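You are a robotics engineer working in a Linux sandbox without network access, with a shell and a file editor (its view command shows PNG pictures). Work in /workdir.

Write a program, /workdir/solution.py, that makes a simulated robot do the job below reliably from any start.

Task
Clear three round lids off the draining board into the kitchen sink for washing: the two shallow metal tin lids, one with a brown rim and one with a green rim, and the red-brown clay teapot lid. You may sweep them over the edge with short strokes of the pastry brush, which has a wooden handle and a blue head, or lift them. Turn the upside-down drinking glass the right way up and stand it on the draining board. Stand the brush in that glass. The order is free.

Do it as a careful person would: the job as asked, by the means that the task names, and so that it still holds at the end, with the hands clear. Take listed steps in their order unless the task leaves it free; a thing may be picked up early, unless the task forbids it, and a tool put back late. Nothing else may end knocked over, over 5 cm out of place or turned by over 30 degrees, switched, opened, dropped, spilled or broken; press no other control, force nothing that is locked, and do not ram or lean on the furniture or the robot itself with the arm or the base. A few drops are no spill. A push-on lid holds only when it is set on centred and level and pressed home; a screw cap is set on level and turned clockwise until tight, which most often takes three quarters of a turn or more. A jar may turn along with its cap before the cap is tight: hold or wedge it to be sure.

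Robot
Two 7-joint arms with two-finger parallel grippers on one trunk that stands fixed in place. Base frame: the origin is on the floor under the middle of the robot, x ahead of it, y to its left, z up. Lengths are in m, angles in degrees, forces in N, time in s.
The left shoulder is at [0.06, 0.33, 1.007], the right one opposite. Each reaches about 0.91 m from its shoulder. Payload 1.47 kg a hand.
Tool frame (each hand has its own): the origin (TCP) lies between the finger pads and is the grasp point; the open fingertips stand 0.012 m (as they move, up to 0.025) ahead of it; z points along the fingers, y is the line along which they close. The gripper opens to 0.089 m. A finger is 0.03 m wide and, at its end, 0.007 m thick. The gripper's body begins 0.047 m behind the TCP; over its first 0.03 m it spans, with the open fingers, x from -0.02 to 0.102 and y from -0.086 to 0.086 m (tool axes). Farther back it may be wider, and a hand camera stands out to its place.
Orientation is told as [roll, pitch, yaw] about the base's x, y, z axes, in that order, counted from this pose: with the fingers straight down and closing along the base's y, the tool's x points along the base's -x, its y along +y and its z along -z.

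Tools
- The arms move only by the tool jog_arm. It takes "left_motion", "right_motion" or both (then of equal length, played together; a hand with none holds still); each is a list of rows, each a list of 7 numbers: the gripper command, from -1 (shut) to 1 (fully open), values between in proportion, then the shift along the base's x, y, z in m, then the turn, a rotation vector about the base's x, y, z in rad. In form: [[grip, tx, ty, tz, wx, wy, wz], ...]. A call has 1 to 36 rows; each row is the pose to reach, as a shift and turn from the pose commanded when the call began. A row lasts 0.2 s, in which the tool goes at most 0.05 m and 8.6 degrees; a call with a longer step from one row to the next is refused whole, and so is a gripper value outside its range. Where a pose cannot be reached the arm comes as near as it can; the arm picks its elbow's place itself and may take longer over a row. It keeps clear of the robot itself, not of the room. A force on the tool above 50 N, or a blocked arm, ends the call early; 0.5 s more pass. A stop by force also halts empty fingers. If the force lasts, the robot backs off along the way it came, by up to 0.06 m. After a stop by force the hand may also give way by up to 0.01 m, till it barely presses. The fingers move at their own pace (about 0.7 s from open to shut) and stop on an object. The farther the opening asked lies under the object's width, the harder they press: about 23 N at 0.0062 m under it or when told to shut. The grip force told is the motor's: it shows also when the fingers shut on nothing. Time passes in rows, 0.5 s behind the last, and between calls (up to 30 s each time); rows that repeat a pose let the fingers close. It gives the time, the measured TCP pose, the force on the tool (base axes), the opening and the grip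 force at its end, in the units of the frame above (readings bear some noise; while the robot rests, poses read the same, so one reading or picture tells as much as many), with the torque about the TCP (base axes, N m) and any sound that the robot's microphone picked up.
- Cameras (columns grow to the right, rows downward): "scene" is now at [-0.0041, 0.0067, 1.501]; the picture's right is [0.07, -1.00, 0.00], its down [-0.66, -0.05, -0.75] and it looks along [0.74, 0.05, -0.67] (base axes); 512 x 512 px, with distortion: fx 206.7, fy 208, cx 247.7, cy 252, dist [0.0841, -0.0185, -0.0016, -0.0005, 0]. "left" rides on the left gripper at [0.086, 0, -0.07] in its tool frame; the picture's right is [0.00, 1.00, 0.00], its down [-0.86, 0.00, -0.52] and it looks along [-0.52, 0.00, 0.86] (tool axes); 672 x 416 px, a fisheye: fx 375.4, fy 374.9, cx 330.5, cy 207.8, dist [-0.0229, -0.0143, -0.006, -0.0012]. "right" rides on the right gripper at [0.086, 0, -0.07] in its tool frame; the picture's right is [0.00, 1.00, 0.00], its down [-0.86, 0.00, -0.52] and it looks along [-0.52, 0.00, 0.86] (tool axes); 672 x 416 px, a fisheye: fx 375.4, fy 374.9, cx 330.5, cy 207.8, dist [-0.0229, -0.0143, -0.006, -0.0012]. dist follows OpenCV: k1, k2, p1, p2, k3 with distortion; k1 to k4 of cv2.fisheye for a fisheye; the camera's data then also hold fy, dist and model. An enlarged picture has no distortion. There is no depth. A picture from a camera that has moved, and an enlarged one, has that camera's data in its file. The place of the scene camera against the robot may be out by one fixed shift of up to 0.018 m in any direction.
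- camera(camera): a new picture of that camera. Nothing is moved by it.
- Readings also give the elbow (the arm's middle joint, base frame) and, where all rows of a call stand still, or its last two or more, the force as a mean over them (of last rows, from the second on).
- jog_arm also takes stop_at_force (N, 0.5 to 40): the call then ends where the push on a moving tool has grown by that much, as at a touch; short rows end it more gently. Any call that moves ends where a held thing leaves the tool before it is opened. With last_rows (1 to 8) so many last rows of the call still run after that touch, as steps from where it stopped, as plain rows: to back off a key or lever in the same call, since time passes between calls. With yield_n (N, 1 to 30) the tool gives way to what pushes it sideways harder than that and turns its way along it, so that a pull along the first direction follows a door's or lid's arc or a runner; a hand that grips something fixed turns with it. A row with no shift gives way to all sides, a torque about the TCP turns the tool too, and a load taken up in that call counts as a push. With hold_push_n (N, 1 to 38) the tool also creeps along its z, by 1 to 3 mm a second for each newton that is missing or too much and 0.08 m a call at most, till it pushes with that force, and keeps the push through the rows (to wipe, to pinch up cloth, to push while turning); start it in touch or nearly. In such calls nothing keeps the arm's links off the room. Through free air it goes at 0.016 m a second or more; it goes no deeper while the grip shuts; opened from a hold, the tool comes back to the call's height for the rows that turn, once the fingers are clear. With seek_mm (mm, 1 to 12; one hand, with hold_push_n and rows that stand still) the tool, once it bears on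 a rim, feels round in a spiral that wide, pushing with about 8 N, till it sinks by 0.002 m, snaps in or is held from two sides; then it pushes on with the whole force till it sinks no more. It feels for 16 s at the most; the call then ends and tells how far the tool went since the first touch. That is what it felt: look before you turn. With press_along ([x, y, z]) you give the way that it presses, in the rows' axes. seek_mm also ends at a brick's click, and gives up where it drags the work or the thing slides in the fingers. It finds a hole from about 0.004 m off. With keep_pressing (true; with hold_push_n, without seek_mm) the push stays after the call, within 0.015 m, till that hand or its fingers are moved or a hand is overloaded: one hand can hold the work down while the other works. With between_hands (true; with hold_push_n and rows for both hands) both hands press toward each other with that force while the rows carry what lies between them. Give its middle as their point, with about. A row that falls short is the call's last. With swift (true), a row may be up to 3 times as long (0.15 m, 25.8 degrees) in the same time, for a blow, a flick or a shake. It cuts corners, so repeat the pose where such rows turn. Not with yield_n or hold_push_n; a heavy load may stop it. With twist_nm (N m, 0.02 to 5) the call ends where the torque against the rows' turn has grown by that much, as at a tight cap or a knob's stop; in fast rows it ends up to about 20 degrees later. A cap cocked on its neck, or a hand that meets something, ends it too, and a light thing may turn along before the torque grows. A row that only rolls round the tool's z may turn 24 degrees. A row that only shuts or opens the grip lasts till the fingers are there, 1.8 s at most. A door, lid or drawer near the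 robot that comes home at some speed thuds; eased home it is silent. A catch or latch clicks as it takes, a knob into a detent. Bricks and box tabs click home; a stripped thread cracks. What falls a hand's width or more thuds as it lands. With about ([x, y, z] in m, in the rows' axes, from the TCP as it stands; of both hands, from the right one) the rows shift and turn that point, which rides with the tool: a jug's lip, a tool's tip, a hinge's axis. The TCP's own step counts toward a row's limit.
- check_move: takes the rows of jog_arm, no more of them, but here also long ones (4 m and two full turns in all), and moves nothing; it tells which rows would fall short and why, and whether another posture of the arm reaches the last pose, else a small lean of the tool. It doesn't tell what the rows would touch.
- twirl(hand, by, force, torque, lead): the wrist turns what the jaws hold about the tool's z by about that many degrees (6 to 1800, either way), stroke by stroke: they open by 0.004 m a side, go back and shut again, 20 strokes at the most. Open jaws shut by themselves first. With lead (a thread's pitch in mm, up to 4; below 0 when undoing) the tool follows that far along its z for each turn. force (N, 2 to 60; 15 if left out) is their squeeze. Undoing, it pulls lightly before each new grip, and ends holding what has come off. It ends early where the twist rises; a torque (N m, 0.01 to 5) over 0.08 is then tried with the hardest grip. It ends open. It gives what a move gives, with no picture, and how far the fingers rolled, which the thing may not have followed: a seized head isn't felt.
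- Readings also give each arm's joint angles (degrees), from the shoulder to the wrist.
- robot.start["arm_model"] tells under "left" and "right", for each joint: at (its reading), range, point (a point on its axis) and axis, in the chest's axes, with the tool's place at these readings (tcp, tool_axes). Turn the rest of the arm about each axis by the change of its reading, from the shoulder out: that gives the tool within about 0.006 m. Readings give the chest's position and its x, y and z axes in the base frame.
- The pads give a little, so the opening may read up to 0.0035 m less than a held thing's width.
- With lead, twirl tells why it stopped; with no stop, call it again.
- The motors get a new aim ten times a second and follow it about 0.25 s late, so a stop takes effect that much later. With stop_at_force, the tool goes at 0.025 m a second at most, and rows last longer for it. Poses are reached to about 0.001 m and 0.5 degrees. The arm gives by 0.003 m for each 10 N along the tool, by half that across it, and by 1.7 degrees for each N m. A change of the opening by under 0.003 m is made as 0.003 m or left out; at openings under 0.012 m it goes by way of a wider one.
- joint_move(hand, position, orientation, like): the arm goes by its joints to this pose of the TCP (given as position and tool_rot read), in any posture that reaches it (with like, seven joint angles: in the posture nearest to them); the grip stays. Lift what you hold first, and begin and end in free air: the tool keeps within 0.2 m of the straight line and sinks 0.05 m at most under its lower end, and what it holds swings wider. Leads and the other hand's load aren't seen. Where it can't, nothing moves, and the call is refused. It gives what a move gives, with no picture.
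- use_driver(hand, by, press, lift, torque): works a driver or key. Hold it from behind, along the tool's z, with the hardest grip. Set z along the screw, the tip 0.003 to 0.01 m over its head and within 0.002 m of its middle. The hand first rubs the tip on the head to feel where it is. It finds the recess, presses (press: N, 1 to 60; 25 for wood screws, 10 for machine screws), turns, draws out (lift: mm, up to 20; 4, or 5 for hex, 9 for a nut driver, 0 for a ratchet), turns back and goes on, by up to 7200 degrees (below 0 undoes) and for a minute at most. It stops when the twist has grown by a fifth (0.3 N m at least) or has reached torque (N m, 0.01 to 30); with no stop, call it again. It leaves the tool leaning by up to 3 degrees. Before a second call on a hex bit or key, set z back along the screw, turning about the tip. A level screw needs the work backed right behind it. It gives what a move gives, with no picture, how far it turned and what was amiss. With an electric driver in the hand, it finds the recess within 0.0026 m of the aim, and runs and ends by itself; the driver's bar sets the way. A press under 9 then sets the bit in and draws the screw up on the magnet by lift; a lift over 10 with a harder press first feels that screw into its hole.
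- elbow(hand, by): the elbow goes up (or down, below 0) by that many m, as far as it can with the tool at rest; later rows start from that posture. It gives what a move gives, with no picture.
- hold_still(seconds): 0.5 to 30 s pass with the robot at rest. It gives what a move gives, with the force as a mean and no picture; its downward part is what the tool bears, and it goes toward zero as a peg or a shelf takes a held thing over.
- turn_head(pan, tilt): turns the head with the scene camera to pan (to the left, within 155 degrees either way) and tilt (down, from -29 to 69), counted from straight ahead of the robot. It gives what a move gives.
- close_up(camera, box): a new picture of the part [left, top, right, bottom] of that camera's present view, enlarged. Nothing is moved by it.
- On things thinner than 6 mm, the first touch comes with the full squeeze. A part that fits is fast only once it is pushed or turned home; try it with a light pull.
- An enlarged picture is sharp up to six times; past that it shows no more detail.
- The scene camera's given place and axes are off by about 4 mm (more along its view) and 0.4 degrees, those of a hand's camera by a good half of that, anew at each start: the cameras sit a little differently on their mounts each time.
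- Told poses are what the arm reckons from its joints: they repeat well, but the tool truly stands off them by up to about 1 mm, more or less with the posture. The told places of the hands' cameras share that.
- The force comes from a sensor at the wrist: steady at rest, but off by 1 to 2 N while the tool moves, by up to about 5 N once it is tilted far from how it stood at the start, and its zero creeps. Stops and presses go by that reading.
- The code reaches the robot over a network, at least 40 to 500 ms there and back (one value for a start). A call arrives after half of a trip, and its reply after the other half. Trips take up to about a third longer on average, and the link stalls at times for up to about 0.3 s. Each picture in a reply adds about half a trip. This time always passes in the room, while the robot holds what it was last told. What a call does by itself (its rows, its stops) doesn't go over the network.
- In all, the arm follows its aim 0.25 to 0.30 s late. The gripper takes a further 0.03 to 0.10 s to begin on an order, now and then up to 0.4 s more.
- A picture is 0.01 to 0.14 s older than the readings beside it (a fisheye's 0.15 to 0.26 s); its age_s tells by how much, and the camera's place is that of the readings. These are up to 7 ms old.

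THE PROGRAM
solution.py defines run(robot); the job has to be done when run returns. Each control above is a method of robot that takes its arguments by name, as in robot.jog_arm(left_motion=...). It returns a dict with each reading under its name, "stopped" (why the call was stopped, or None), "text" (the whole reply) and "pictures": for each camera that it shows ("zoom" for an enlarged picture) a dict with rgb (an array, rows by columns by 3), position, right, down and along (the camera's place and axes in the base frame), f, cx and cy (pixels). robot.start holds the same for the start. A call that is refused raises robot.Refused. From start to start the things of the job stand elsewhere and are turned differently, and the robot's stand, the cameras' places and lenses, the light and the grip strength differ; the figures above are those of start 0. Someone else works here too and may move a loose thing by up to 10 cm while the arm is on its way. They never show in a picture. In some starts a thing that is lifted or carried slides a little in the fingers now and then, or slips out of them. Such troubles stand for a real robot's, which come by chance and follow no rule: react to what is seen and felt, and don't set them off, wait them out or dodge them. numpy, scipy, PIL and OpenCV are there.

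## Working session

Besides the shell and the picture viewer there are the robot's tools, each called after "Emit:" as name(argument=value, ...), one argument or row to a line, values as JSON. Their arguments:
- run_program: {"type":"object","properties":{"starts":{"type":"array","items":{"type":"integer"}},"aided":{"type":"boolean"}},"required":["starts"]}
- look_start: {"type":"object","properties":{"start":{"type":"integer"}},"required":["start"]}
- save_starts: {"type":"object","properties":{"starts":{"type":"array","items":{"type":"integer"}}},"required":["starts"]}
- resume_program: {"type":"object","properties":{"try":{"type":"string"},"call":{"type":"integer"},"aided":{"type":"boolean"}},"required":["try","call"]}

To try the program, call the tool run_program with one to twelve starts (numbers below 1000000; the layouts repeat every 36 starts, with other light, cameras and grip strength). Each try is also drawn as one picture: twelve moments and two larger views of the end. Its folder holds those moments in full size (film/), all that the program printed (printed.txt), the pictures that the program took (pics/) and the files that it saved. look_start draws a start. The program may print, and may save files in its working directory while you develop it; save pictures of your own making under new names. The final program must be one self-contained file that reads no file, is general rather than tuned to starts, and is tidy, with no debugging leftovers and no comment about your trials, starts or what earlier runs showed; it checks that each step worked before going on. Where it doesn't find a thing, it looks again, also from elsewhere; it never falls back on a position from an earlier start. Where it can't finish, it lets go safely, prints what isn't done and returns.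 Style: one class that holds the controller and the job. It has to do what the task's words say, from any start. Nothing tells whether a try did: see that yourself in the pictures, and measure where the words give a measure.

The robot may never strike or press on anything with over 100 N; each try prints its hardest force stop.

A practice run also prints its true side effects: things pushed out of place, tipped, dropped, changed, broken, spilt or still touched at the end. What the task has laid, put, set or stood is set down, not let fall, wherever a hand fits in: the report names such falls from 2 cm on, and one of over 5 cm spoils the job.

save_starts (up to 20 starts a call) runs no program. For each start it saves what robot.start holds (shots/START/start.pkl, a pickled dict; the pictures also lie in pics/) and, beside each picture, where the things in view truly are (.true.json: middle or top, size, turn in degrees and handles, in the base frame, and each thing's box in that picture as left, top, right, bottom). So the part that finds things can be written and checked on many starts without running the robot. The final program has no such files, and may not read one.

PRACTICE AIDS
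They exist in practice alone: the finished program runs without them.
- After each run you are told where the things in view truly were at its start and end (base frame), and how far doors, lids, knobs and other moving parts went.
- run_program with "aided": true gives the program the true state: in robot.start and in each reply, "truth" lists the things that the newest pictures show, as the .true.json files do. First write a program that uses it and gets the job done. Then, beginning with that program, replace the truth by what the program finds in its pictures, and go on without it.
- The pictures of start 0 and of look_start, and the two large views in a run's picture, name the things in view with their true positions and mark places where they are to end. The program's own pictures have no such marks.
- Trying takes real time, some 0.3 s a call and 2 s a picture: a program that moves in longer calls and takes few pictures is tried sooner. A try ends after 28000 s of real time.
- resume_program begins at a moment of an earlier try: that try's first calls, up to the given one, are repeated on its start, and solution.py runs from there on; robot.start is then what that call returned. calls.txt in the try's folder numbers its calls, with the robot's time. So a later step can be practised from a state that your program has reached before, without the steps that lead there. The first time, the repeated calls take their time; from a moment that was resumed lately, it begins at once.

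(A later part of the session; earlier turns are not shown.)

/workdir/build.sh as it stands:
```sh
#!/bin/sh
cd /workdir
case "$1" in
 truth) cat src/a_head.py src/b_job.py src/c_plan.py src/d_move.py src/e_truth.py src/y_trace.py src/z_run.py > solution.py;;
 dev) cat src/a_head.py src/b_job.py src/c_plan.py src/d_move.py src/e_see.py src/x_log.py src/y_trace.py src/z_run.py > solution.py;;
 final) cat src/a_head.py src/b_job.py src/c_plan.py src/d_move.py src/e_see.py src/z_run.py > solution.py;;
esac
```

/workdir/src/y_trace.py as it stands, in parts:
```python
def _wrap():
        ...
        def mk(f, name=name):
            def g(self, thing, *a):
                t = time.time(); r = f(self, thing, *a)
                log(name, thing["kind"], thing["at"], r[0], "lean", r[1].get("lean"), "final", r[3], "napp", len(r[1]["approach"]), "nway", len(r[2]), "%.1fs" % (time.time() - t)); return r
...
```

```bash
cd /workdir && cat src/c_plan.py src/d_move.py
```

```text
    # ---------------------------------------------------------------- planning

    def plan_lid(self, lid):
        """Choose (hand, grip, way, whether it ends in the sink) for a lid."""
        grips = self.tin_grips if lid["kind"] == "tin" else self.teapot_grips
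        sink = [self.corner + (0.205, -0.272 + side, -SINK_DEPTH) for side in (-0.115, 0, 0.115, -0.19, 0.19)]
        board = [self.corner + (x, y, 0) for y in (0.09, 0.14, 0.2) for x in (0.1, 0.15, 0.2)]
        options = [("right", grip, sink, True) for grip in grips("right", lid) if grip["lean"] <= 20]
        options += sorted(((hand, grip, board, False) for hand in HANDS for grip in grips(hand, lid)),
                          key=lambda option: option[1]["cost"])
        for hand, grip, spots, into_sink in options:
            joints = self.reach(hand, grip, lid)
            if joints is None:
                continue
            for spot, swing in itertools.product(self.free(spots, lid, TIN_RADIUS + 0.012), (0, 45, -45, 90, -90)):
                change = swing + self.bearing(hand, spot) - self.bearing(hand, lid["at"])
                way = self.way_to(hand, joints, grip, lid, spot, turn(UP, change))
                if way:
                    return hand, grip, way, into_sink
        raise RuntimeError(f"there is no free way to take the {NAMES[lid['kind']]}")

    def tin_grips(self, hand, lid):
        """Pinches of the lid's wall, the best first."""
        grips = []
        for offset, side, lean in itertools.product(range(-135, 136, 15), (1, -1), (0, 12, 20, 32)):
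            axes = pointing(self.bearing(hand, lid["at"]) + offset, lean)
            tips = lid["at"] + side * (TIN_RADIUS - 0.004) * axes[:, 1]
            grips.append(self.top_grip(lid, tips + TIN_FLOOR * UP, axes, lean, abs(offset) / 15 + lean, 0.001))
        return sorted(grips, key=lambda grip: grip["cost"])

    def teapot_grips(self, hand, lid):
        """Grips on the knob, the best first."""
        grips = []
        for offset, lean in itertools.product(range(-90, 91, 15), (0, 10, 20, 30, 40, 50)):
            axes = pointing(self.bearing(hand, lid["at"]) + offset, lean)
            tips = lid["at"] + (TEAPOT_DOME - 0.003 - lean * 0.00004) * UP
            grips.append(self.top_grip(lid, tips, axes, lean, abs(offset) / 10 + lean, 0.003))
        return sorted(grips, key=lambda grip: grip["cost"])

    def top_grip(self, thing, tips, axes, lean, cost, ease):
        """The grip from above whose fingertips come down to the height of this point."""
        corner = 0.015 * np.sin(np.radians(abs(lean)))
        pose = tips + corner * UP - tip_length(OPENING[thing["kind"]]) * axes[:, 2], axes
        return {"pose": pose, "view": shifted(pose, 0.065 * UP), "lean": lean, "cost": cost, "ease": ease}

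    def plan_glass(self, glass):
        """Choose the left hand's grip on two facets near the base, and its way to the hand-over."""
        axis = glass["axis"]
        if axis[2] < -0.5:
            base, depth = glass["at"] + GLASS_HEIGHT * UP, 0.026
            bearing = self.bearing("left", base)
            sides = sorted(((glass["facet"] + 36 * k - bearing + 180) % 360 - 180 for k in range(GLASS_FACETS)), key=abs)
            options = [(heading(bearing + side), slant) for slant in (50, 60, 40) for side in sides[:4]]
        else:
            base, depth = glass["at"] + GLASS_BASE * UP - GLASS_HEIGHT / 2 * axis, 0.03
            options = [(-UP, slant) for slant in (75, 60, 50, 90)]
        mouthward = turn(AHEAD, -15) @ -LEFT
        offered = frame(mouthward, turn(mouthward, 15) @ -UP)
        offered_base = self.corner + (0.125, 0.15, 0.115) - GLASS_HEIGHT / 2 * mouthward
        for toward, slant in options:
            tool = turn(LEFT, slant)
            pose = base + depth * axis, frame(axis, toward) @ tool
            grip = {"pose": pose, "view": shifted(pose, -0.075 * pose[1][:, 2] + 0.03 * UP),
                    "tool_in_glass": (depth * UP, tool)}
            joints = self.reach("left", grip, glass)
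            if joints is None:
                continue
            end = offered_base + depth * mouthward, offered @ tool
            way = [shifted(pose, 0.04 * UP), (end[0] + (0.04, 0.02, 0.01), pose[1])]
            for turning in self.turnings(way[-1], end):
                if self.trace("left", joints, way + turning, 0.07, self.load(grip, glass), glass) is not None:
                    return "left", grip, way + turning, True
        raise RuntimeError("there is no free way to take the glass")

    @staticmethod
    def mouth_grip():
        """The right tool's pose in the glass's frame, whose z runs from the base to the mouth."""
        return (GLASS_HEIGHT - 0.016) * UP, pointing(0, 25)

    def glass_spot(self):
        """A place in the front middle of the board, with room around it."""
        spots = [self.corner + (x, y, 0) for y in (0.13, 0.11, 0.09, 0.15) for x in (0.135, 0.11, 0.16)]
        return max(spots, key=lambda spot: min(self.gap(spot, self.things), 0.17))

    def plan_brush(self, brush, glass):
        """Choose (hand, grip, way, whether it ends over the glass) for the brush."""
        def grip_at(back, lean, camera_side):
            axes = pointing(azimuth(brush["axis"]), lean) @ turn(UP, camera_side)
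            return self.top_grip(brush, brush["at"] - back * brush["axis"], axes, lean, 0, 0.001)

        for lean in (0, 15, 28):
            grip = grip_at(0.055, lean, 180)
            joints = self.reach("left", grip, brush)
            way = joints is not None and self.way_to_glass(joints, grip, brush, glass)
            if way:
                return "left", grip, way, True
        spots = [self.corner + (x, BOARD_WIDTH - y, 0) for y in (0.1, 0.07, 0.15, 0.2) for x in (0.135, 0.17)]
        for lean, back, side, hand in itertools.product((0, -15, 15, -30, 30, -42, 42), (0.03, 0.055, 0.0), (180, 0), HANDS):
            grip = grip_at(back, lean, side)
            joints = self.reach(hand, grip, brush)
            if joints is None:
                continue
            for bearing, spot in itertools.product((180, 150, 210, 90, 0, 270), spots):
                laid = {"kind": "brush", "at": spot, "axis": heading(bearing)}
                if all(self.gap(part[:3], self.others(brush)) > 0.07 for part in self.posts(laid)):
                    way = self.way_to(hand, joints, grip, brush, spot, turn(UP, bearing - azimuth(brush["axis"])))
                    if way:
                        return hand, grip, way, False
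        raise RuntimeError("there is no free way to take the brush")

    def way_to_glass(self, joints, grip, brush, glass):
        """The way that hangs the brush head down beside the glass and brings it over the mouth."""
        position, axes = grip["pose"]
        load = self.load(grip, brush)
        tip = axes.T @ (brush["at"] + BRUSH_LENGTH / 2 * brush["axis"] - position)
        for bearing in (-70, -90, -50, -25, 0, 25):
            hanging = frame(-UP, heading(bearing)) @ frame(brush["axis"], -UP).T @ axes
            over = glass["at"] + (GLASS_HEIGHT + 0.025) * UP - hanging @ tip, hanging
            beside = shifted(over, 0.1 * LEFT + 0.03 * AHEAD - 0.04 * UP)
            way = [shifted(grip["pose"], 0.05 * UP), shifted(grip["pose"], 0.12 * UP)]
            for turning in self.turnings(way[-1], beside):
                whole = way + turning + [shifted(over, 0.04 * LEFT), over]
                end = self.trace("left", joints, whole, 0.02, load, brush)
                if end is not None and self.trace("left", end, [shifted(over, -0.11 * UP)], 0.02, None, glass) is not None:
                    return whole
        return None

    def way_to(self, hand, joints, grip, thing, spot, change):
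        """The way that carries a thing, turned by a change, to just above a spot."""
        position, axes = grip["pose"]
        down = spot + change @ (position - thing["at"]), change @ axes
        for height in (0.05, 0.13):
            lifted = shifted(grip["pose"], height * UP)
            over = shifted(down, (thing["at"][2] + height - spot[2]) * UP)
            for turning in self.turnings(lifted, over):
                way = [lifted] + turning + [shifted(down, 0.025 * UP)]
                if self.trace(hand, joints, way + [shifted(down, 0.002 * UP)], 0.03, self.load(grip, thing), thing) is not None:
                    return way
        return None

    def reach(self, hand, grip, thing):
        """The joints at a grip, if the hand gets there freely. The way there is kept in the grip."""
        shoulder = self.arms[hand]["points"][0]
        if np.linalg.norm(grip["view"][0] - 0.247 * grip["view"][1][:, 2] - shoulder) > 0.712:
            return None
        opening = OPENING[thing["kind"]]
        start = self.pose(hand)
        high = shifted(grip["view"], 0.09 * UP - 0.05 * heading(self.bearing(hand, thing["at"])))
        for first, last in (([], []), ([], [high]), ([shifted(start, 0.07 * UP)], [high])):
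            for turning in self.turnings((first or [start])[0], (last + [grip["view"]])[0]):
                way = first + turning + [grip["view"]] * len(last)
                joints = self.trace(hand, self.joints(hand), way, opening)
                if joints is not None:
                    grip["approach"] = way
                    return self.trace(hand, joints, [grip["pose"]], opening, None, thing)
        return None

    @staticmethod
    def turnings(start, end):
        """The direct way between two poses and, for a wide turn, the way round the other side."""
        yield [end]
        spin = turn_vector(start[1], end[1])
        if np.linalg.norm(spin) > 1.5:
            spin *= 1 - 2 * np.pi / np.linalg.norm(spin)
            yield [((start[0] + end[0]) / 2, cv2.Rodrigues(spin / 2)[0] @ start[1]), end]

    def bearing(self, hand, point):
        return azimuth(point - self.arms[hand]["points"][0])

    def others(self, thing):
        return [other for other in self.things + self.in_sink if other is not thing]

    def free(self, spots, thing, radius):
        return [spot for spot in spots if self.gap(spot, self.others(thing)) > radius]

    def gap(self, point, things):
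        """The level distance from a point to the nearest of these things on its own surface."""
        posts = [post for thing in things for post in self.posts(thing) if abs(post[2] - point[2]) < 0.1]
        return min((np.hypot(*(post[:2] - point[:2])) - post[3] for post in posts), default=np.inf)

    @staticmethod
    def posts(thing):
        """A thing as upright cylinders: rows of x, y, z of the foot, radius and height."""
        at, kind = thing["at"], thing["kind"]
        if kind == "brush" and is_upright(thing):
            return np.array([[*at, 0.09, GLASS_FLOOR + BRUSH_LENGTH]])
        if kind == "brush":
            return np.array([[*(at + s * thing["axis"]), 0.02 if s > 0.04 else 0.011, BRUSH_HEIGHT]
                             for s in np.linspace(-0.094, 0.086, 11)])
        if kind == "glass" and abs(thing["axis"][2]) < 0.5:
            return np.array([[*(at + s * thing["axis"]), 0.045, 0.08] for s in (-0.025, 0, 0.025)])
        size = {"tin": (TIN_RADIUS, TIN_HEIGHT), "teapot": (TEAPOT_RADIUS, TEAPOT_HEIGHT), "glass": (GLASS_MOUTH, GLASS_HEIGHT)}
        return np.array([[*at, *size[kind]]])

    def load(self, grip, thing):
        """A gripped thing as spheres in the tool's frame: rows of x, y, z and radius."""
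        spheres = []
        for x, y, z, radius, height in self.posts(thing):
            small = min(radius, height / 2)
            for level, k in itertools.product((small, height - small), range(8 if radius - small > 0.01 else 1)):
                centre = np.array([x, y, z + level]) + (radius - small) * (radius - small > 0.01) * heading(45 * k)
                spheres.append([*(grip["pose"][1].T @ (centre - grip["pose"][0])), small])
        return np.array(spheres)

    @staticmethod
    def load_position(grip, thing, pose):
        """Where a gripped thing comes to rest when it is lowered from the end of its way."""
        return pose[0] + pose[1] @ grip["pose"][1].T @ (thing["at"] - grip["pose"][0]) - 0.025 * UP

    def trace(self, hand, joints, way, opening, load=None, ignored=None):
        """Follow a way with the arm's model; give the last joints, or None if it can't go there freely."""
        posts = [self.posts(thing) for thing in self.others(ignored)]
        posts = np.vstack(posts) if posts else np.array([[0, 0, -1.0, 0, 0]])
        spheres, margins = self.hand_spheres(opening, load)
        start = self.forward(hand, joints)[:2]
        for end in way:
            count = max(np.linalg.norm(end[0] - start[0]) / 0.03, np.linalg.norm(turn_vector(start[1], end[1])) / 0.25)
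            for pose in between(start, end, np.linspace(0, 1, int(count) + 2)[1:]):
                joints = self.inverse(hand, pose, joints)
                if joints is None or not self.is_clear(hand, joints, spheres, margins, posts):
                    return None
            start = end
        return joints

    @staticmethod
    def hand_spheres(opening, load):
        """The hand and its load as spheres in the tool's frame, and the room that each needs."""
        tip, half = tip_length(opening), opening / 2
        close = [(x, side * (half + 0.0035), tip - 0.004, 0.004) for side in (-1, 1) for x in (-0.011, 0, 0.011)]
        close += [(0, side * (half + 0.004), tip - 0.024, 0.012) for side in (-1, 1)]
        close += [] if load is None else list(load)
        body = [(0, side * y, z, radius) for side in (-1, 1) for y, z, radius in (
            (half + 0.012, tip - 0.05, 0.016), (0.043 + 0.35 * opening, tip - 0.07, 0.016), (0.03, -0.075, 0.032))]
        body += [(0, 0, z, 0.052) for z in (-0.11, -0.16, -0.21, -0.25)]
        body += [(0.09, 0, -0.078, 0.025), (0.055, 0, -0.095, 0.025), (-0.052, 0, -0.09, 0.028)]
        return np.array(close + body), np.array([-0.003] * len(close) + [0.006] * len(body))

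    def is_clear(self, hand, joints, spheres, margins, posts):
        position, axes, points, joint_axes = self.forward(hand, joints)
        forearm = [points[4] + share * (points[3] - points[4]) + side * joint_axes[5]
                   for share in (0, 0.2, 0.4, 0.6, 0.8, 1) for side in (0, 0.07 * (share < 0.5))]
        centres = np.vstack([position + spheres[:, :3] @ axes.T, forearm])
        radii = np.concatenate([spheres[:, 3], np.full(len(forearm), 0.055)])
        margins = np.concatenate([margins, np.full(len(forearm), 0.012)])
        room = self.corner + FURNITURE
        outside = np.maximum(room[:, 0] - centres[:, None], centres[:, None] - room[:, 1])
        to_room = np.linalg.norm(np.maximum(outside, 0), axis=2).min(1) - radii
        beside = np.linalg.norm(centres[:, None, :2] - posts[:, :2], axis=2) - posts[:, 3]
        above = centres[:, 2:] - posts[:, 2] - posts[:, 4]
        to_things = np.hypot(np.maximum(beside, 0), np.maximum(above, 0)).min(1) - radii
        return bool(np.all(to_room > margins) and np.all(to_things > np.maximum(margins, 0.004)))

    # ---------------------------------------------------------------- the arms' model

    def arm_model(self, hand):
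        model, chest = self.robot.start["arm_model"][hand], np.array(self.robot.start["chest position"])
        return {"at": np.radians(model["at"]), "limits": np.radians(np.array(model["range"]) + (6, -6)).T,
                "points": model["point"] + chest, "axes": np.array([unit(axis) for axis in model["axis"]]),
                "tcp": model["tcp"] + chest, "tool": np.array(model["tool_axes"]).T}

    def forward(self, hand, joints):
        """The tool's position and axes, and each joint's point and axis, at these joints (rad)."""
        arm = self.arms[hand]
        rotation, shift, points, axes = np.eye(3), np.zeros(3), np.empty((7, 3)), np.empty((7, 3))
        for k in range(7):
            points[k], axes[k] = rotation @ arm["points"][k] + shift, rotation @ arm["axes"][k]
            rotation = rotation @ cv2.Rodrigues(arm["axes"][k] * (joints[k] - arm["at"][k]))[0]
            shift = points[k] - rotation @ arm["points"][k]
        return rotation @ arm["tcp"] + shift, rotation @ arm["tool"], points, axes

    def inverse(self, hand, pose, joints, steps=12):
        """The joints near the given ones that reach a pose with the elbow still bent, or None."""
        for _ in range(steps):
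            position, axes, points, joint_axes = self.forward(hand, joints)
            error = np.concatenate([pose[0] - position, 0.25 * cv2.Rodrigues(pose[1] @ axes.T)[0].ravel()])
            if np.linalg.norm(error) < 0.001:
                return joints if np.linalg.norm(points[4] - points[0]) < 0.636 else None
            jacobian = np.vstack([np.cross(joint_axes, position - points).T, 0.25 * joint_axes.T])
            change = jacobian.T @ np.linalg.solve(jacobian @ jacobian.T + 1e-4 * np.eye(6), error)
            joints = np.clip(joints + change / max(1, np.abs(change).max() / 0.4), *self.arms[hand]["limits"])
        return None

    # ---------------------------------------------------------------- moving

    def pose(self, hand):
        turned = Rotation.from_euler("xyz", self.readings[f"{hand}_tool_rot"], degrees=True).as_matrix()
        return np.array(self.readings[f"{hand}_position"]), turned @ FINGERS_DOWN

    def joints(self, hand):
        return np.radians(self.readings[f"{hand}_joint angles"])

    def jog(self, hand, start, poses, **options):
        """Play poses as rows, counted from a start pose. Tell why the call stopped, if it did."""
        grip = 2 * self.opening[hand] / FULL_OPENING - 1
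        rows = [[grip, *map(float, position - start[0]), *map(float, turn_vector(start[1], axes))]
                for position, axes in poses]
        self.readings.update(self.robot.jog_arm(**{f"{hand}_motion": rows}, **options))
        return self.readings["stopped"]

    def move(self, hand, end, step, spin, eased, **options):
        """Go straight to a pose, by at most a step and a spin a row. Tell why it stopped, if it did."""
        start = self.pose(hand)
        rows = max(np.linalg.norm(end[0] - start[0]) / step, np.degrees(np.linalg.norm(turn_vector(start[1], end[1]))) / spin)
        shares = np.linspace(0, 1, int(rows * (1.5 if eased else 1)) + 2)
        poses = between(start, end, shares ** 2 * (3 - 2 * shares) if eased else shares)
        for first in range(0, len(poses) - 1, 36):
            stopped = self.jog(hand, poses[first], poses[first + 1:first + 37], **options)
            if stopped:
                return stopped
        return None

    def glide(self, hand, end, step=0.045, spin=8):
        """Go to a pose through free air."""
        stopped = self.move(hand, end, step, spin, True)
        position, axes = self.pose(hand)
        if stopped or np.linalg.norm(end[0] - position) > 0.008 or np.linalg.norm(turn_vector(axes, end[1])) > 0.08:
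            raise RuntimeError(f"the {hand} hand did not get there ({stopped or 'out of reach'})")

    def feel(self, hand, end, force, step=0.002):
        """Go slowly toward a pose until something is touched. Tell how far short it ended, or 0."""
        stopped = self.move(hand, end, step, 2, False, stop_at_force=force)
        if self.held[hand]:
            self.check_hold(hand)
        return max(np.linalg.norm(end[0] - self.pose(hand)[0]), 1e-6) if stopped else 0

    def back_off(self, hand, distance):
        pose = self.pose(hand)
        self.glide(hand, shifted(pose, -distance * pose[1][:, 2]), step=0.02)

    def set_opening(self, hand, opening):
        if opening != self.opening[hand]:
            self.opening[hand] = opening
            pose = self.pose(hand)
            self.jog(hand, pose, [pose, pose])

    def close_on(self, hand, kind):
        self.set_opening(hand, 0.0)
        self.held[hand], self.way_back[hand] = kind, []
        if not self.holds(hand):
            self.release(hand)
            raise RuntimeError(f"the {hand} hand missed the {NAMES[kind]}")

    def release(self, hand, opening=None):
        self.set_opening(hand, opening or OPENING[self.held[hand]])
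        self.held[hand] = None

    def is_loaded(self, hand):
        return self.held[hand] is not None and self.readings[f"{hand}_gripper_width"] > 0.002

    def holds(self, hand):
        low, high = HELD_WIDTH[self.held[hand]]
        return low < self.readings[f"{hand}_gripper_width"] < high

    def check_hold(self, hand):
        if not self.holds(hand):
            raise RuntimeError(f"the {hand} hand no longer holds the {NAMES[self.held[hand]]}")

    @staticmethod
    def park_pose(hand):
        return PARK[hand], pointing(0, 10)

    def park(self, hand):
        """Draw the fingers back, rise over everything on the board and go to its side."""
        position, axes = self.pose(hand)
        if np.linalg.norm(position - PARK[hand]) < 0.01:
            return
        if axes[2, 2] > -0.8 and position[2] < COUNTER_HEIGHT + 0.17:
            self.move(hand, (position - 0.06 * axes[:, 2], axes), 0.03, 8, True)
        for height, inward in ((0.14, 0), (0.2, 0.05)):
            position = self.pose(hand)[0]
            shift = max(0, COUNTER_HEIGHT + height - position[2]) * UP - inward * heading(self.bearing(hand, position))
            if shift[2] > 0:
                self.move(hand, (position + shift, axes), 0.04, 8, True)
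        self.reset_posture(hand)

    def reset_posture(self, hand):
        """Swing to the parking pose with the elbow up and the wrist in the middle of its range."""
        position, axes = self.park_pose(hand)
        joints = self.inverse(hand, (position, axes), np.radians([-20, -20, 0, 110, 0, 80, -20]), steps=40)
        angles = Rotation.from_matrix(axes @ FINGERS_DOWN).as_euler("xyz", degrees=True)
        self.readings.update(self.robot.joint_move(
            hand=hand, position=position.tolist(), orientation=angles.tolist(), like=np.degrees(joints).tolist()))
```

```bash
cd /workdir && cat src/e_see.py; cat src/z_run.py; ls runs; ls dev
```

```text
    # ---------------------------------------------------------------- looking

    def look(self, camera):
        """A new picture, with the logarithms of its brightness, redness and blueness."""
        if camera == "scene":
            view = self.robot.close_up(camera="scene", box=self.scene_box)["pictures"]["zoom"]
            view["position"] = view["position"] + self.scene_error
        else:
            view = self.robot.camera(camera=camera)["pictures"][camera]
        logs = np.log(cv2.GaussianBlur(view["rgb"].astype(np.float32), (0, 0), 0.7) + 8)
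        red, green, blue = np.moveaxis(logs, -1, 0)
        return dict(view, position=np.array(view["position"]), close=camera != "scene",
                    light=logs.mean(-1), red=red - green, blue=blue - red)

    def look_from_above(self, hand, target):
        """Take a hand's camera over a point for one picture. Give None if it can't get there."""
        for lean, distance in ((40, 0.33), (55, 0.33), (70, 0.36)):
            axes = pointing(self.bearing(hand, target), lean)
            pose = target - axes @ (CAMERA_PLACE + distance * CAMERA_AXIS), axes
            grip = {"pose": pose, "view": pose}
            if self.reach(hand, grip, {"kind": "glass", "at": target}) is not None:
                self.set_opening(hand, FULL_OPENING)
                for pose in grip["approach"]:
                    self.glide(hand, pose)
                view = self.look(hand)
                self.park(hand)
                return view
        return None

    def measure_board(self):
        """Find the draining board's corner, turning the head if need be."""
        for pan in (8, -5, 20):
            self.robot.turn_head(pan=pan, tilt=42)
            whole = self.robot.camera(camera="scene")["pictures"]["scene"]
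            corner = np.array([0.52, -0.05, COUNTER_HEIGHT])
            for margin in (0.15, 0.03):
                span = itertools.product((-margin, BOARD_DEPTH), (-margin - 0.04, BOARD_WIDTH + margin), (0, 0.16))
                pixels = np.array(project(whole, corner + np.array(list(span))))
                middle, half = (pixels.max(1) + pixels.min(1)) / 2, np.ptp(pixels, axis=1).max() / 2
                self.scene_box = np.clip([*(middle - half), *(middle + half)], 0, len(whole["rgb"])).round().astype(int).tolist()
                score, place = self.search(self.look("scene"), self.match_board, corner, (margin, margin), step=0.003)[0]
                corner = place[:3]
            if score > 0.3:
                self.corner = corner + RIB_HEIGHT * UP
                return
        raise RuntimeError("the draining board is not seen")

    def calibrate(self):
        """Find how far the scene camera is off, from things that a hand's camera sees as well."""
        scene = self.look("scene")
        self.things = self.find_all(scene)
        rays, differences = [], []
        for hand, target in (("left", (0.14, 0.17, 0)), ("right", (0.14, 0.12, 0))):
            view = self.look_from_above(hand, self.corner + target)
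            for thing in self.seen("tin", "teapot", "brush") if view else []:
                found = self.find_near(thing["kind"], view, thing["at"], 0.04)
                if found:
                    rays.append((thing["at"] - scene["position"]) / (scene["position"][2] - thing["at"][2]))
                    differences += list((found["at"] - thing["at"])[:2])
            if len(rays) >= 3:
                break
        rows = [row for x, y, _ in rays for row in ((1, 0, x), (0, 1, y))]
        self.scene_error = np.linalg.lstsq(np.array(rows + [(0, 0, 0.25)]), np.array(differences + [0]), rcond=None)[0]
        ray = (self.corner - scene["position"]) / (scene["position"][2] - self.corner[2])
        self.corner = self.corner + self.scene_error + self.scene_error[2] * ray

    def survey(self):
        """See what is on the board. What the scene camera misses, the hands' cameras look for."""
        self.things = self.find_all(self.look("scene"))
        if {"tin", "teapot"} & set(self.missing()):
            floor = self.corner + (SINK_LEDGE + SINK_LENGTH / 2, -SINK_WIDTH / 2, -SINK_DEPTH)
            view = self.look_from_above("right", floor - 0.02 * AHEAD)
            if view:
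                self.in_sink = [lid for kind in ("tin", "teapot")
                                for lid in self.find(kind, view, floor, (SINK_LENGTH / 2 - 0.03, SINK_WIDTH / 2 - 0.03))]
        for hand, target in (("left", (0.26, 0.28, 0)), ("left", (0.1, 0.28, 0)), ("right", (0.18, 0.08, 0))):
            view = self.missing() and self.look_from_above(hand, self.corner + target)
            for thing in self.find_all(view) if view else []:
                if thing["kind"] in self.missing() and self.gap(thing["at"], self.seen(thing["kind"])) > 0:
                    self.things.append(thing)

    def missing(self):
        kinds = [thing["kind"] for thing in self.things + self.in_sink]
        return [kind for kind, count in COUNTS.items() for _ in range(count - kinds.count(kind))]

    def find_all(self, view):
        """The things on the board. Lids are blanked out before the glass is sought, as their walls are dark too."""
        middle, half = self.corner + (0.24, BOARD_WIDTH / 2, 0), np.array([0.215, BOARD_WIDTH / 2 + 0.01])
        things = [lid for kind in ("teapot", "tin") for lid in self.find(kind, view, middle, half)]
        for lid in things:
            rim = np.vstack([lid["at"] + arc(TIN_RADIUS + 0.003, height) for height in (0, TIN_HEIGHT)])
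            cv2.fillConvexPoly(view["light"], cv2.convexHull(np.int32(project(view, rim)).T), np.nan)
        things += self.find("glass", view, middle, half - (0, 0.02))
        for glass in things[-1:]:
            if is_upright(glass) and self.holds_brush(view, glass):
                return things + [{"kind": "brush", "at": glass["at"], "axis": UP}]
        return things + self.find("brush", view, middle, half + 0.06)

    def find_near(self, kind, view, point, radius):
        """The thing of this kind that is nearest to a point, or None."""
        things = self.find(kind, view, point, (radius, radius))
        things = [thing for thing in things if np.linalg.norm(thing["at"] - point) < radius]
        return min(things, key=lambda thing: np.linalg.norm(thing["at"] - point), default=None)

    def find(self, kind, view, middle, half):
        """The things of one kind that rest on a level rectangle, given by its middle and half its sides."""
        def fits(model, count=1, **grid):
            found = self.search(view, getattr(self, f"match_{model}"), middle, half, count=count, **grid)
            return [(score, place) for score, place in found if score > LEAST_MATCH[model][view["close"]]]

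        if kind == "brush":
            heads = self.search(view, self.match_head, middle, np.add(half, 0.08), count=2, step=0.006)
            score, place = max((self.search(view, self.match_brush, head, (0.05, 0.05), range(0, 360, 4))[0] for _, head in heads),
                               key=lambda fit: fit[0])
            axis = heading(place[3])
            return [{"kind": kind, "at": place[:3] - COLLAR * axis, "axis": axis, "score": score}] * int(score > LEAST_MATCH[kind][view["close"]])
        if kind == "glass" and view["close"]:
            return [{"kind": kind, "at": place[:3], "axis": -UP, "facet": place[3], "score": score}
                    for score, place in fits("base", angles=range(0, 36, 9), step=0.002)]
        if kind == "glass":
            return ([{"kind": kind, "at": place[:3], "axis": UP, "score": score} for score, place in fits("upright")]
                    or [{"kind": kind, "at": place[:3], "axis": -UP, "facet": 0, "score": score} for score, place in fits("inverted")])
        return [{"kind": kind, "at": place[:3], "score": score} for score, place in fits(kind, COUNTS[kind])]

    def holds_brush(self, view, glass):
        """Whether the blue head shows in the glass and the handle stands out of it."""
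        return self.match_standing(view, glass) > 0.45

    def tip_in_hand(self, view, hand, grip_point, tip):
        """Where the brush's tip is in the tool's frame, as the brush may have slid or turned between the pads."""
        position, axes = self.pose(hand)
        head = tip - HEAD_LENGTH / 2 * unit(tip - grip_point)
        offsets = np.linspace(-0.06, 0.06, 61)
        points = head + np.array(list(itertools.product(offsets, [0], offsets)))
        blue = sample(view, "blue", position + points[None] @ axes.T)[0]
        blue = np.nan_to_num(blue - np.nanmedian(blue))
        if np.count_nonzero(blue > 0.5) < 40:
            raise RuntimeError("the brush's head is not seen under the hand")
        head = points[blue > 0.5].mean(0)
        return head + HEAD_LENGTH / 2 * unit(head - grip_point)

    @staticmethod
    def search(view, match, middle, half, angles=(0,), count=1, step=0.004):
        """The best (score, place) of a model over a level rectangle. A place is x, y, z and a turn about z."""
        xs, ys = (np.arange(middle[k] - half[k], middle[k] + half[k], step) for k in (0, 1))
        grid = np.array(np.meshgrid(xs, ys, [middle[2]], angles)).reshape(4, -1).T
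        scores = np.concatenate([match(view, part) for part in np.array_split(grid, len(grid) // 8000 + 1)])
        spans = np.array([step, step, 0, np.ptp(angles[:2])])
        around = np.unique(spans * np.array(list(itertools.product(range(-2, 3), repeat=4))), axis=0)
        fits = []
        for _ in range(count):
            best = grid[scores.argmax()]
            scores[np.linalg.norm(grid[:, :2] - best[:2], axis=1) < 0.05] = -1
            for share in (0.5, 0.25, 0.12):
                finer = match(view, best + share * around)
                best = best + share * around[finer.argmax()]
            fits.append((finer.max(), best))
        return fits

    # ---------------------------------------------------------------- how things look
    # Each model scores places from -1 to 1 by the contrasts that it expects along its outline.

    @staticmethod
    def match_board(view, places):
        """The board's free side, its dark front edge and its joint with the sink."""
        def light(x, y, z=0):
            return sample(view, "light", placed(places, np.column_stack(np.broadcast_arrays(x, y, z))))
        xs, ys, joint = np.linspace(0.03, 0.3, 12), np.linspace(0.02, 0.4, 16), np.array([0.01, 0.025, 0.04, 0.055, 0.45, 0.47])
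        return (agreement(light(xs, BOARD_WIDTH - 0.004) - light(xs, BOARD_WIDTH + 0.004), 0.6)
                + agreement(np.minimum(light(0.008, ys), light(0, ys, -0.025)) - light(0, ys, -0.012), 0.6)
                + agreement(np.minimum(light(joint, -0.004), light(joint, 0.004)) - light(joint, 0), 0.4)) / 3

    @staticmethod
    def match_tin(view, places):
        """A round wall that is darker than what shows on both sides of it."""
        wall = placed(places, arc(TIN_RADIUS - 0.0013, TIN_HEIGHT / 2))
        outward = (wall - places[:, None, :3]) * (1, 1, 0) / TIN_RADIUS
        rise = np.sign(np.sum(outward * (view["position"] - wall), -1, keepdims=True)) * TIN_HEIGHT / 2 * UP
        outside = sample(view, "light", wall + 0.005 * outward - rise)
        inside = sample(view, "light", wall - 0.005 * outward + np.maximum(rise, TIN_FLOOR - TIN_HEIGHT / 2))
        return agreement(np.minimum(outside, inside) - sample(view, "light", wall), 0.15)

    @staticmethod
    def match_teapot(view, places):
        """A red disc."""
        def red(radius, height):
            return sample(view, "red", placed(places, arc(radius, height)))
        inside = np.minimum(red(TEAPOT_RADIUS - 0.0025, 0.006), red(0.022, 0.012))
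        return agreement(inside - red(TEAPOT_RADIUS + 0.0025, 0.005), 0.3)

    @staticmethod
    def match_head(view, places):
        """A blue spot."""
        def blue(radius):
            return sample(view, "blue", placed(places, arc(radius, BRUSH_HEIGHT / 2, np.arange(0, 360, 45))))
        return agreement(blue(0.007) - blue(0.045), 0.8)

    @staticmethod
    def match_brush(view, places):
        """The yellowish handle, the blue head and the step between them, counted from the collar."""
        def blue(along, aside):
            points = [(x - COLLAR, side * y, 0.007) for x, y in np.broadcast(along, aside) for side in (-1, 1)]
            return sample(view, "blue", placed(places, np.array(points)))
        handle, head = np.linspace(-0.088, 0.035, 10), (0.051, 0.056, 0.07, 0.085, 0.097)
        edge = np.interp(handle, (-0.01, 0.045), (HANDLE_WIDTH / 2, 0.0125))
        return (agreement(blue(handle, edge + 0.002) - blue(handle, edge - 0.002), 0.25)
                + agreement(blue(head, HEAD_WIDTH / 2 - 0.003) - blue(head, HEAD_WIDTH / 2 + 0.003), 0.5)
                + agreement(blue(0.052, (0.002, 0.007)) - blue(0.04, (0.002, 0.007)), 0.8)) / 3

    @staticmethod
    def match_inverted(view, places):
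        """From afar, the near side of the thick base is a dark band."""
        def light(radius, height):
            return sample(view, "light", placed(facing(view, places), arc(radius, height, np.linspace(-60, 60, 21))))
        around = np.minimum(light(GLASS_BASE - 0.006, GLASS_HEIGHT), light(GLASS_BASE - 0.001, GLASS_HEIGHT - 0.016))
        return agreement(around - light(GLASS_BASE - 0.003, GLASS_HEIGHT - 0.005), 0.7)

    @staticmethod
    def match_upright(view, places):
        """From afar, the near wall is dark from the mouth to halfway down."""
        def light(radius, height, width):
            return sample(view, "light", placed(facing(view, places), arc(radius, height, np.linspace(-width, width, 21))))
        return (agreement(light(0.031, GLASS_HEIGHT, 60) - light(0.037, GLASS_HEIGHT - 0.004, 60), 0.4)
                + agreement(light(0.032, 0.033, 40) - light(0.035, 0.061, 40), 0.7)) / 2

    @staticmethod
    def match_base(view, places):
        """From close by, the upturned base is a ten-sided outline with a dark band on its near side."""
        angles = np.arange(4.5, 360, 9)
        corners = np.cos(np.radians(180 / GLASS_FACETS)) / np.cos(np.radians(angles % (360 / GLASS_FACETS) - 180 / GLASS_FACETS))

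        def outline(wider, lower=0):
            return placed(places, arc((GLASS_BASE + wider) * corners, GLASS_HEIGHT - lower, angles))
        outside, edge, inside, band, below = (sample(view, "light", outline(*offset)) for offset in (
            (0.002,), (0,), (-0.002,), (0.0005, 0.0045), (0.001, 0.015)))
        toward = view["position"] - outline(0)
        near = np.sum((outline(0) - places[:, None, :3])[..., :2] * toward[..., :2], -1) > 0.1 * GLASS_BASE * toward[..., 2]
        shading = np.where(near, (np.minimum(inside, below) - band) / 2, np.maximum(outside, edge) - inside)
        return (agreement(np.maximum(abs(outside - edge), abs(inside - edge)), 0.2) + agreement(shading, 0.4)) / 2

    @staticmethod
    def match_standing(view, glass):
        """The best score of a brush that stands head down in this glass, however it leans."""
        aside = unit(np.cross(glass["at"] - view["position"], UP))
        best = 0
        for lean, bearing, offset in itertools.product(range(0, 31, 3), range(0, 360, 10), (0, 0.012, 0.024)):
            axis = np.cos(np.radians(lean)) * UP + np.sin(np.radians(lean)) * heading(bearing)
            line = glass["at"] + GLASS_FLOOR * UP - offset * heading(bearing) + np.linspace(0, 0.19, 20)[:, None] * axis
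            blue = sample(view, "blue", line + np.array([0, -0.02, 0.02])[:, None, None] * aside)
            head = agreement(blue[:1, 2:6] - blue[:1, -4:], 0.6)
            handle = agreement(np.minimum(blue[1:2, 11:], blue[2:, 11:]) - blue[:1, 11:], 0.25)
            best = max(best, min(head[0], handle[0]))
        return best
def run(robot):
    SinkJob(robot).run()
003_start0
004_start0
005_start2
006_start2
007_start0
007_start3
007_start5
008_start1
008_start10
008_start11
008_start12
008_start13
008_start14
008_start2
008_start4
008_start6
008_start7
008_start8
008_start9
009_start15
009_start16
009_start17
009_start18
009_start19
009_start20
010_start21
010_start22
010_start23
aided_v1.py
base.py
base2.py
cam.py
data.py
eval1.py
eval2.py
eval3.py
eval4.py
fake.py
fastkin.py
kin.py
mont.py
offplan.py
ovl.py
search.py
see1.py
show.py
```

```bash
cd /workdir && sed -i 's/def g(self, thing, \*a):/def g(self, thing, *a, **k):/; s/r = f(self, thing, \*a)$/r = f(self, thing, *a, **k)/' src/y_trace.py && grep -n "def g\|r = f" src/y_trace.py && ./build.sh dev && ls runs/010_start23 && grep -v "^   *[0-9.]* [lr] n" runs/010_start23/trace.txt | cut -c1-220; cat runs/010_start23/printed.txt | tail -40 | cut -c1-250
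```

```text
21:            def g(self, thing, *a, **k):
22:                t = time.time(); r = f(self, thing, *a, **k)
calls.txt
film
film.png
log.json
pics
printed.txt
solution.py
trace.txt
   see 2 scene teapot [([0.74, 0.091, 0.852], [0.0], 0.62)]
   see 2 scene tin [([0.561, 0.184, 0.852], [0.0], 0.96), ([0.615, 0.038, 0.852], [0.0], 0.98)]
   see 2 scene glass [([0.826, 0.212, 0.852], [-0.0, -0.0, -1.0], 0.73)]
   see 2 scene brush [([0.632, 0.353, 0.852], [-0.97, -0.22, 0.0], 0.81)]
   see 3 left teapot [([0.752, 0.092, 0.852], [0.0], 0.9)]
   see 3 left tin [([0.573, 0.183, 0.852], [0.0], 0.52)]
   see 3 left tin [([0.625, 0.039, 0.852], [0.0], 0.94)]
   see 3 left brush [([0.694, 0.363, 0.852], [0.96, 0.27, 0.0], 0.42)]
   calibrate None () [ 0.0138  0.0005 -0.0025] [ 0.5157 -0.0369  0.852 ]
   see 4 scene teapot [([0.751, 0.092, 0.852], [0.0], 0.62)]
   see 4 scene tin [([0.572, 0.184, 0.852], [0.0], 0.96), ([0.626, 0.039, 0.852], [0.0], 0.99)]
   see 4 scene glass [([0.836, 0.212, 0.852], [-0.0, -0.0, -1.0], 0.73)]
   see 4 scene brush [([0.644, 0.352, 0.852], [-0.97, -0.22, 0.0], 0.81)]
plan_lid tin [0.6262 0.0386 0.852 ] right lean 0 final True napp 1 nway 3 0.1s
   see 5 right tin [([0.625, 0.039, 0.852], [0.0], 0.9)]
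plan_lid tin [0.6247 0.039  0.852 ] right lean 0 final True napp 1 nway 3 0.0s
   see 6 right tin [([0.721, -0.424, 0.683], [0.0], 0.52)]
   see 7 scene teapot [([0.751, 0.092, 0.852], [0.0], 0.62)]
   see 7 scene tin [([0.572, 0.184, 0.852], [0.0], 0.96)]
   see 7 scene glass [([0.836, 0.212, 0.852], [-0.0, -0.0, -1.0], 0.73)]
   see 7 scene brush [([0.644, 0.352, 0.852], [-0.97, -0.22, 0.0], 0.81)]
plan_lid tin [0.5723 0.1841 0.852 ] right lean 12 final True napp 1 nway 3 0.2s
   see 8 right tin [([0.57, 0.184, 0.852], [0.0], 0.77)]
plan_lid tin [0.5697 0.1841 0.852 ] right lean 12 final True napp 1 nway 3 0.2s
   see 9 right tin [([0.709, -0.296, 0.683], [0.0], 0.6)]
   see 10 scene teapot [([0.751, 0.092, 0.852], [0.0], 0.62)]
   see 10 scene tin []
   see 10 scene glass [([0.836, 0.212, 0.852], [-0.0, -0.0, -1.0], 0.73)]
   see 10 scene brush [([0.644, 0.353, 0.852], [-0.97, -0.22, 0.0], 0.81)]
plan_lid teapot [0.7512 0.0921 0.852 ] left lean 10 final False napp 1 nway 3 0.0s
   see 11 left teapot [([0.752, 0.091, 0.852], [0.0], 0.79)]
plan_lid teapot [0.7517 0.0911 0.852 ] left lean 10 final False napp 1 nway 3 0.0s
   see 12 scene teapot [([0.616, 0.055, 0.852], [0.0], 0.75)]
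   see 12 scene tin []
   see 12 scene glass [([0.836, 0.212, 0.852], [-0.0, -0.0, -1.0], 0.72)]
   see 12 scene brush [([0.644, 0.352, 0.852], [-0.97, -0.22, 0.0], 0.81)]
plan_lid teapot [0.6163 0.0546 0.852 ] right lean 0 final True napp 1 nway 3 0.1s
   see 13 right teapot [([0.616, 0.055, 0.852], [0.0], 0.76)]
plan_lid teapot [0.6158 0.055  0.852 ] right lean 0 final True napp 1 nway 3 0.0s
Starting again from a new look: the right hand missed the teapot lid.
   see 14 scene teapot [([0.697, 0.058, 0.852], [0.0], 0.66)]
   see 14 scene tin []
   see 14 scene glass [([0.836, 0.212, 0.852], [-0.0, -0.0, -1.0], 0.73)]
   see 14 scene brush [([0.645, 0.352, 0.852], [-0.97, -0.22, 0.0], 0.81)]
plan_lid teapot [0.6972 0.0581 0.852 ] right lean 20 final True napp 1 nway 3 0.0s
   see 15 right teapot [([0.696, 0.059, 0.852], [0.0], 0.86)]
plan_lid teapot [0.6957 0.0586 0.852 ] right lean 20 final True napp 1 nway 3 0.0s
   see 16 right teapot [([0.722, -0.192, 0.683], [0.0], 0.89)]
   see 17 scene teapot []
   see 17 scene tin []
   see 17 scene glass [([0.836, 0.212, 0.852], [-0.0, -0.0, -1.0], 0.73)]
   see 17 scene brush [([0.645, 0.352, 0.852], [-0.97, -0.22, 0.0], 0.81)]
plan_glass glass [0.8358 0.2116 0.852 ] left lean None final True napp 1 nway 3 0.0s
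   see 18 left glass [([0.827, 0.207, 0.852], [-0.0, -0.0, -1.0], 0.8)]
plan_glass glass [0.8268 0.2068 0.852 ] left lean None final True napp 1 nway 3 0.0s
   see 20 scene teapot []
   see 20 scene tin []
   see 20 scene glass [([0.658, 0.098, 0.852], [0.0, 0.0, 1.0], 0.92)]
   see 20 scene brush [([0.644, 0.352, 0.852], [-0.97, -0.22, 0.0], 0.81)]
Starting again from a new look: the right hand missed the teapot lid.
Traceback (most recent call last):
  File "solution.py", line 1050, in run
    SinkJob(robot).run()
    ~~~~~~~~~~~~~~~~~~^^
  File "solution.py", line 189, in run
    steps[failures // 2 % len(steps)]()
    ~~~~~~~~~~~~~~~~~~~~~~~~~~~~~~~~~^^
  File "solution.py", line 261, in stand_brush
    hand, grip, way, into_glass = self.take(brush, partial(self.plan_brush, glass=glass))
                                  ~~~~~~~~~^^^^^^^^^^^^^^^^^^^^^^^^^^^^^^^^^^^^^^^^^^^^^^
  File "solution.py", line 289, in take
    hand, grip, way, final = planner(thing)
                             ~~~~~~~^^^^^^^
TypeError: _wrap.<locals>.mk.<locals>.g() got an unexpected keyword argument 'glass'
```

Emit:
run_program(
  starts=[57,58,59],
  aided=true,
)

```text
start 57: the program ran to its end; ended at 277 s after 142 calls; force stops 0; side effects: none; picture: runs/011_start57/film.png
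truly, at the start (base frame, m): coffee bean tin lid middle [0.586, 0.052, 0.858], turned 148.0 degrees; kitchen sink middle [0.775, -0.27, 0.746], turned -90.0 degrees; ground coffee tin lid middle [0.66, 0.209, 0.858], turned 57.0 degrees; teapot lid middle [0.714, 0.031, 0.867], turned -85.0 degrees; drinking glass middle [0.83, 0.255, 0.902], turned -90.0 degrees; draining board top [0.66, 0.13, 0.852], turned -90.0 degrees; pastry brush middle [0.752, 0.382, 0.857], turned 29.0 degrees
truly, at the end (base frame, m): coffee bean tin lid middle [0.725, -0.388, 0.689], turned 108.0 degrees; kitchen sink middle [0.775, -0.27, 0.746], turned -90.0 degrees; ground coffee tin lid middle [0.725, -0.157, 0.689], turned 18.0 degrees; teapot lid middle [0.723, -0.273, 0.698], turned -110.0 degrees; drinking glass middle [0.653, 0.128, 0.902], turned 129.0 degrees; draining board top [0.66, 0.13, 0.852], turned -90.0 degrees; pastry brush middle [0.677, 0.105, 0.956], turned 136.0 degrees; microwave door middle [0.631, -0.822, 1.046], turned to 0.0 degrees (shut 0.0, open 95.0); gas stove knob middle [0.59, 0.512, 0.736], turned to 0.0 degrees (shut 0.0, open 150.0)
truly, parts that move: gas stove knob turns from 0 (shut) to 150 (open) degrees: 0 at the start, 0 to 0 on the way, 0 at the end; microwave door turns from 0 (shut) to 95 (open) degrees: 0 at the start, 0 to 0 on the way, 0 at the end; sink unit cutlery drawer slides from 0 (shut) to 389 (open) mm: 0 at the start, 0 to 0 on the way, 0 at the end; sink unit cupboard left door turns from 0 (shut) to 100 (open) degrees: 0 at the start, 0 to 0 on the way, 0 at the end; cold water tap turns from 0 (shut) to 120 (open) degrees: 0 at the start, 0 to 0 on the way, 0 at the end; hot water tap turns from 0 (shut) to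 120 (open) degrees: 0 at the start, 0 to 0 on the way, 0 at the end; sink unit cupboard right door turns from 0 (shut) to 100 (open) degrees: 0 at the start, 0 to 0 on the way, 0 at the end; gas cock turns from 0 (shut) to 90 (open) degrees: 0 at the start, 0 to 0 on the way, 0 at the end
Starting again from a new look: the left hand did not get there (stopped in row 3 (left hand): the held thing left the tool; the commanded pose is now the measured one).
Done: the lids are in the sink and the brush stands in the upright glass.

start 58: the program ran to its end; ended at 402 s after 198 calls; force stops 0; side effects: none; picture: runs/011_start58/film.png
truly, at the start (base frame, m): coffee bean tin lid middle [0.556, -0.037, 0.858], turned 84.0 degrees; kitchen sink middle [0.775, -0.37, 0.746], turned -90.0 degrees; ground coffee tin lid middle [0.622, 0.131, 0.858], turned -51.0 degrees; teapot lid middle [0.708, -0.034, 0.867], turned 83.0 degrees; drinking glass middle [0.83, 0.155, 0.902], turned -90.0 degrees; draining board top [0.66, 0.03, 0.852], turned -90.0 degrees; pastry brush middle [0.784, 0.31, 0.856], turned -178.0 degrees
truly, at the end (base frame, m): coffee bean tin lid middle [0.725, -0.486, 0.689], turned 39.0 degrees; kitchen sink middle [0.775, -0.37, 0.746], turned -90.0 degrees; ground coffee tin lid middle [0.716, -0.269, 0.689], turned -15.0 degrees; teapot lid middle [0.723, -0.371, 0.698], turned 100.0 degrees; drinking glass middle [0.657, 0.035, 0.902], turned 121.0 degrees; draining board top [0.66, 0.03, 0.852], turned -90.0 degrees; pastry brush middle [0.667, 0.003, 0.956], turned 105.0 degrees; kettle lid middle [0.658, 0.719, 0.905], turned to -0.0 degrees (shut 0.0, open 82.0); gas stove knob middle [0.59, 0.412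, 0.736], turned to 0.0 degrees (shut 0.0, open 150.0); frying pan middle [0.71, 0.495, 0.843], turned 170.0 degrees
truly, parts that move: kettle lid turns from 0 (shut) to 82 (open) degrees: -0 at the start, -0 to -0 on the way, -0 at the end; gas stove knob turns from 0 (shut) to 150 (open) degrees: 0 at the start, 0 to 0 on the way, 0 at the end; sink unit cutlery drawer slides from 0 (shut) to 389 (open) mm: 0 at the start, 0 to 0 on the way, 0 at the end; sink unit cupboard left door turns from 0 (shut) to 100 (open) degrees: 0 at the start, 0 to 0 on the way, 0 at the end; cold water tap turns from 0 (shut) to 120 (open) degrees: 0 at the start, 0 to 0 on the way, 0 at the end; microwave door turns from 0 (shut) to 95 (open) degrees: 0 at the start, 0 to 0 on the way, 0 at the end; hot water tap turns from 0 (shut) to 120 (open) degrees: 0 at the start, 0 to 0 on the way, 0 at the end; sink unit cupboard right door turns from 0 (shut) to 100 (open) degrees: 0 at the start, 0 to 0 on the way, 0 at the end
Starting again from a new look: the left hand missed the brush.
Starting again from a new look: the left hand missed the brush.
Starting again from a new look: the left hand missed the brush.
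Starting again from a new look: the left hand missed the brush.
Starting again from a new look: the left hand missed the brush.
Starting again from a new look: the left hand missed the brush.
Done: the lids are in the sink and the brush stands in the upright glass.

start 59: the program ran to its end; ended at 280 s after 140 calls; force stops 0; side effects: none; picture: runs/011_start59/film.png
truly, at the start (base frame, m): coffee bean tin lid middle [0.624, 0.037, 0.858], turned -75.0 degrees; kitchen sink middle [0.775, -0.32, 0.746], turned -90.0 degrees; ground coffee tin lid middle [0.571, 0.181, 0.858], turned 90.0 degrees; teapot lid middle [0.75, 0.09, 0.867], turned -110.0 degrees; drinking glass middle [0.83, 0.205, 0.902], turned -90.0 degrees; draining board top [0.66, 0.08, 0.852], turned -90.0 degrees; pastry brush middle [0.635, 0.346, 0.857], turned -166.0 degrees
truly, at the end (base frame, m): coffee bean tin lid middle [0.721, -0.428, 0.689], turned -115.0 degrees; kitchen sink middle [0.775, -0.32, 0.746], turned -90.0 degrees; ground coffee tin lid middle [0.712, -0.306, 0.689], turned 24.0 degrees; teapot lid middle [0.723, -0.197, 0.698], turned -140.0 degrees; drinking glass middle [0.653, 0.092, 0.902], turned 122.0 degrees; draining board top [0.66, 0.08, 0.852], turned -90.0 degrees; pastry brush middle [0.666, 0.059, 0.962], turned 108.0 degrees; gas stove knob middle [0.59, 0.462, 0.736], turned to 0.0 degrees (shut 0.0, open 150.0); kettle lid middle [0.658, 0.769, 0.905], turned to -0.0 degrees (shut 0.0, open 82.0); frying pan middle [0.71, 0.545, 0.843], turned 170.0 degrees
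truly, parts that move: gas stove knob turns from 0 (shut) to 150 (open) degrees: 0 at the start, 0 to 0 on the way, 0 at the end; kettle lid turns from 0 (shut) to 82 (open) degrees: -0 at the start, -0 to -0 on the way, -0 at the end; sink unit cutlery drawer slides from 0 (shut) to 389 (open) mm: 0 at the start, 0 to 0 on the way, 0 at the end; cold water tap turns from 0 (shut) to 120 (open) degrees: 0 at the start, 0 to 0 on the way, 0 at the end; microwave door turns from 0 (shut) to 95 (open) degrees: 0 at the start, 0 to 0 on the way, 0 at the end; hot water tap turns from 0 (shut) to 120 (open) degrees: 0 at the start, 0 to 0 on the way, 0 at the end; sink unit cupboard right door turns from 0 (shut) to 100 (open) degrees: 0 at the start, 0 to 0 on the way, 0 at the end; sink unit cupboard left door turns from 0 (shut) to 100 (open) degrees: 0 at the start, 0 to 0 on the way, 0 at the end
Starting again from a new look: the right hand missed the tin lid.
Done: the lids are in the sink and the brush stands in the upright glass.
```

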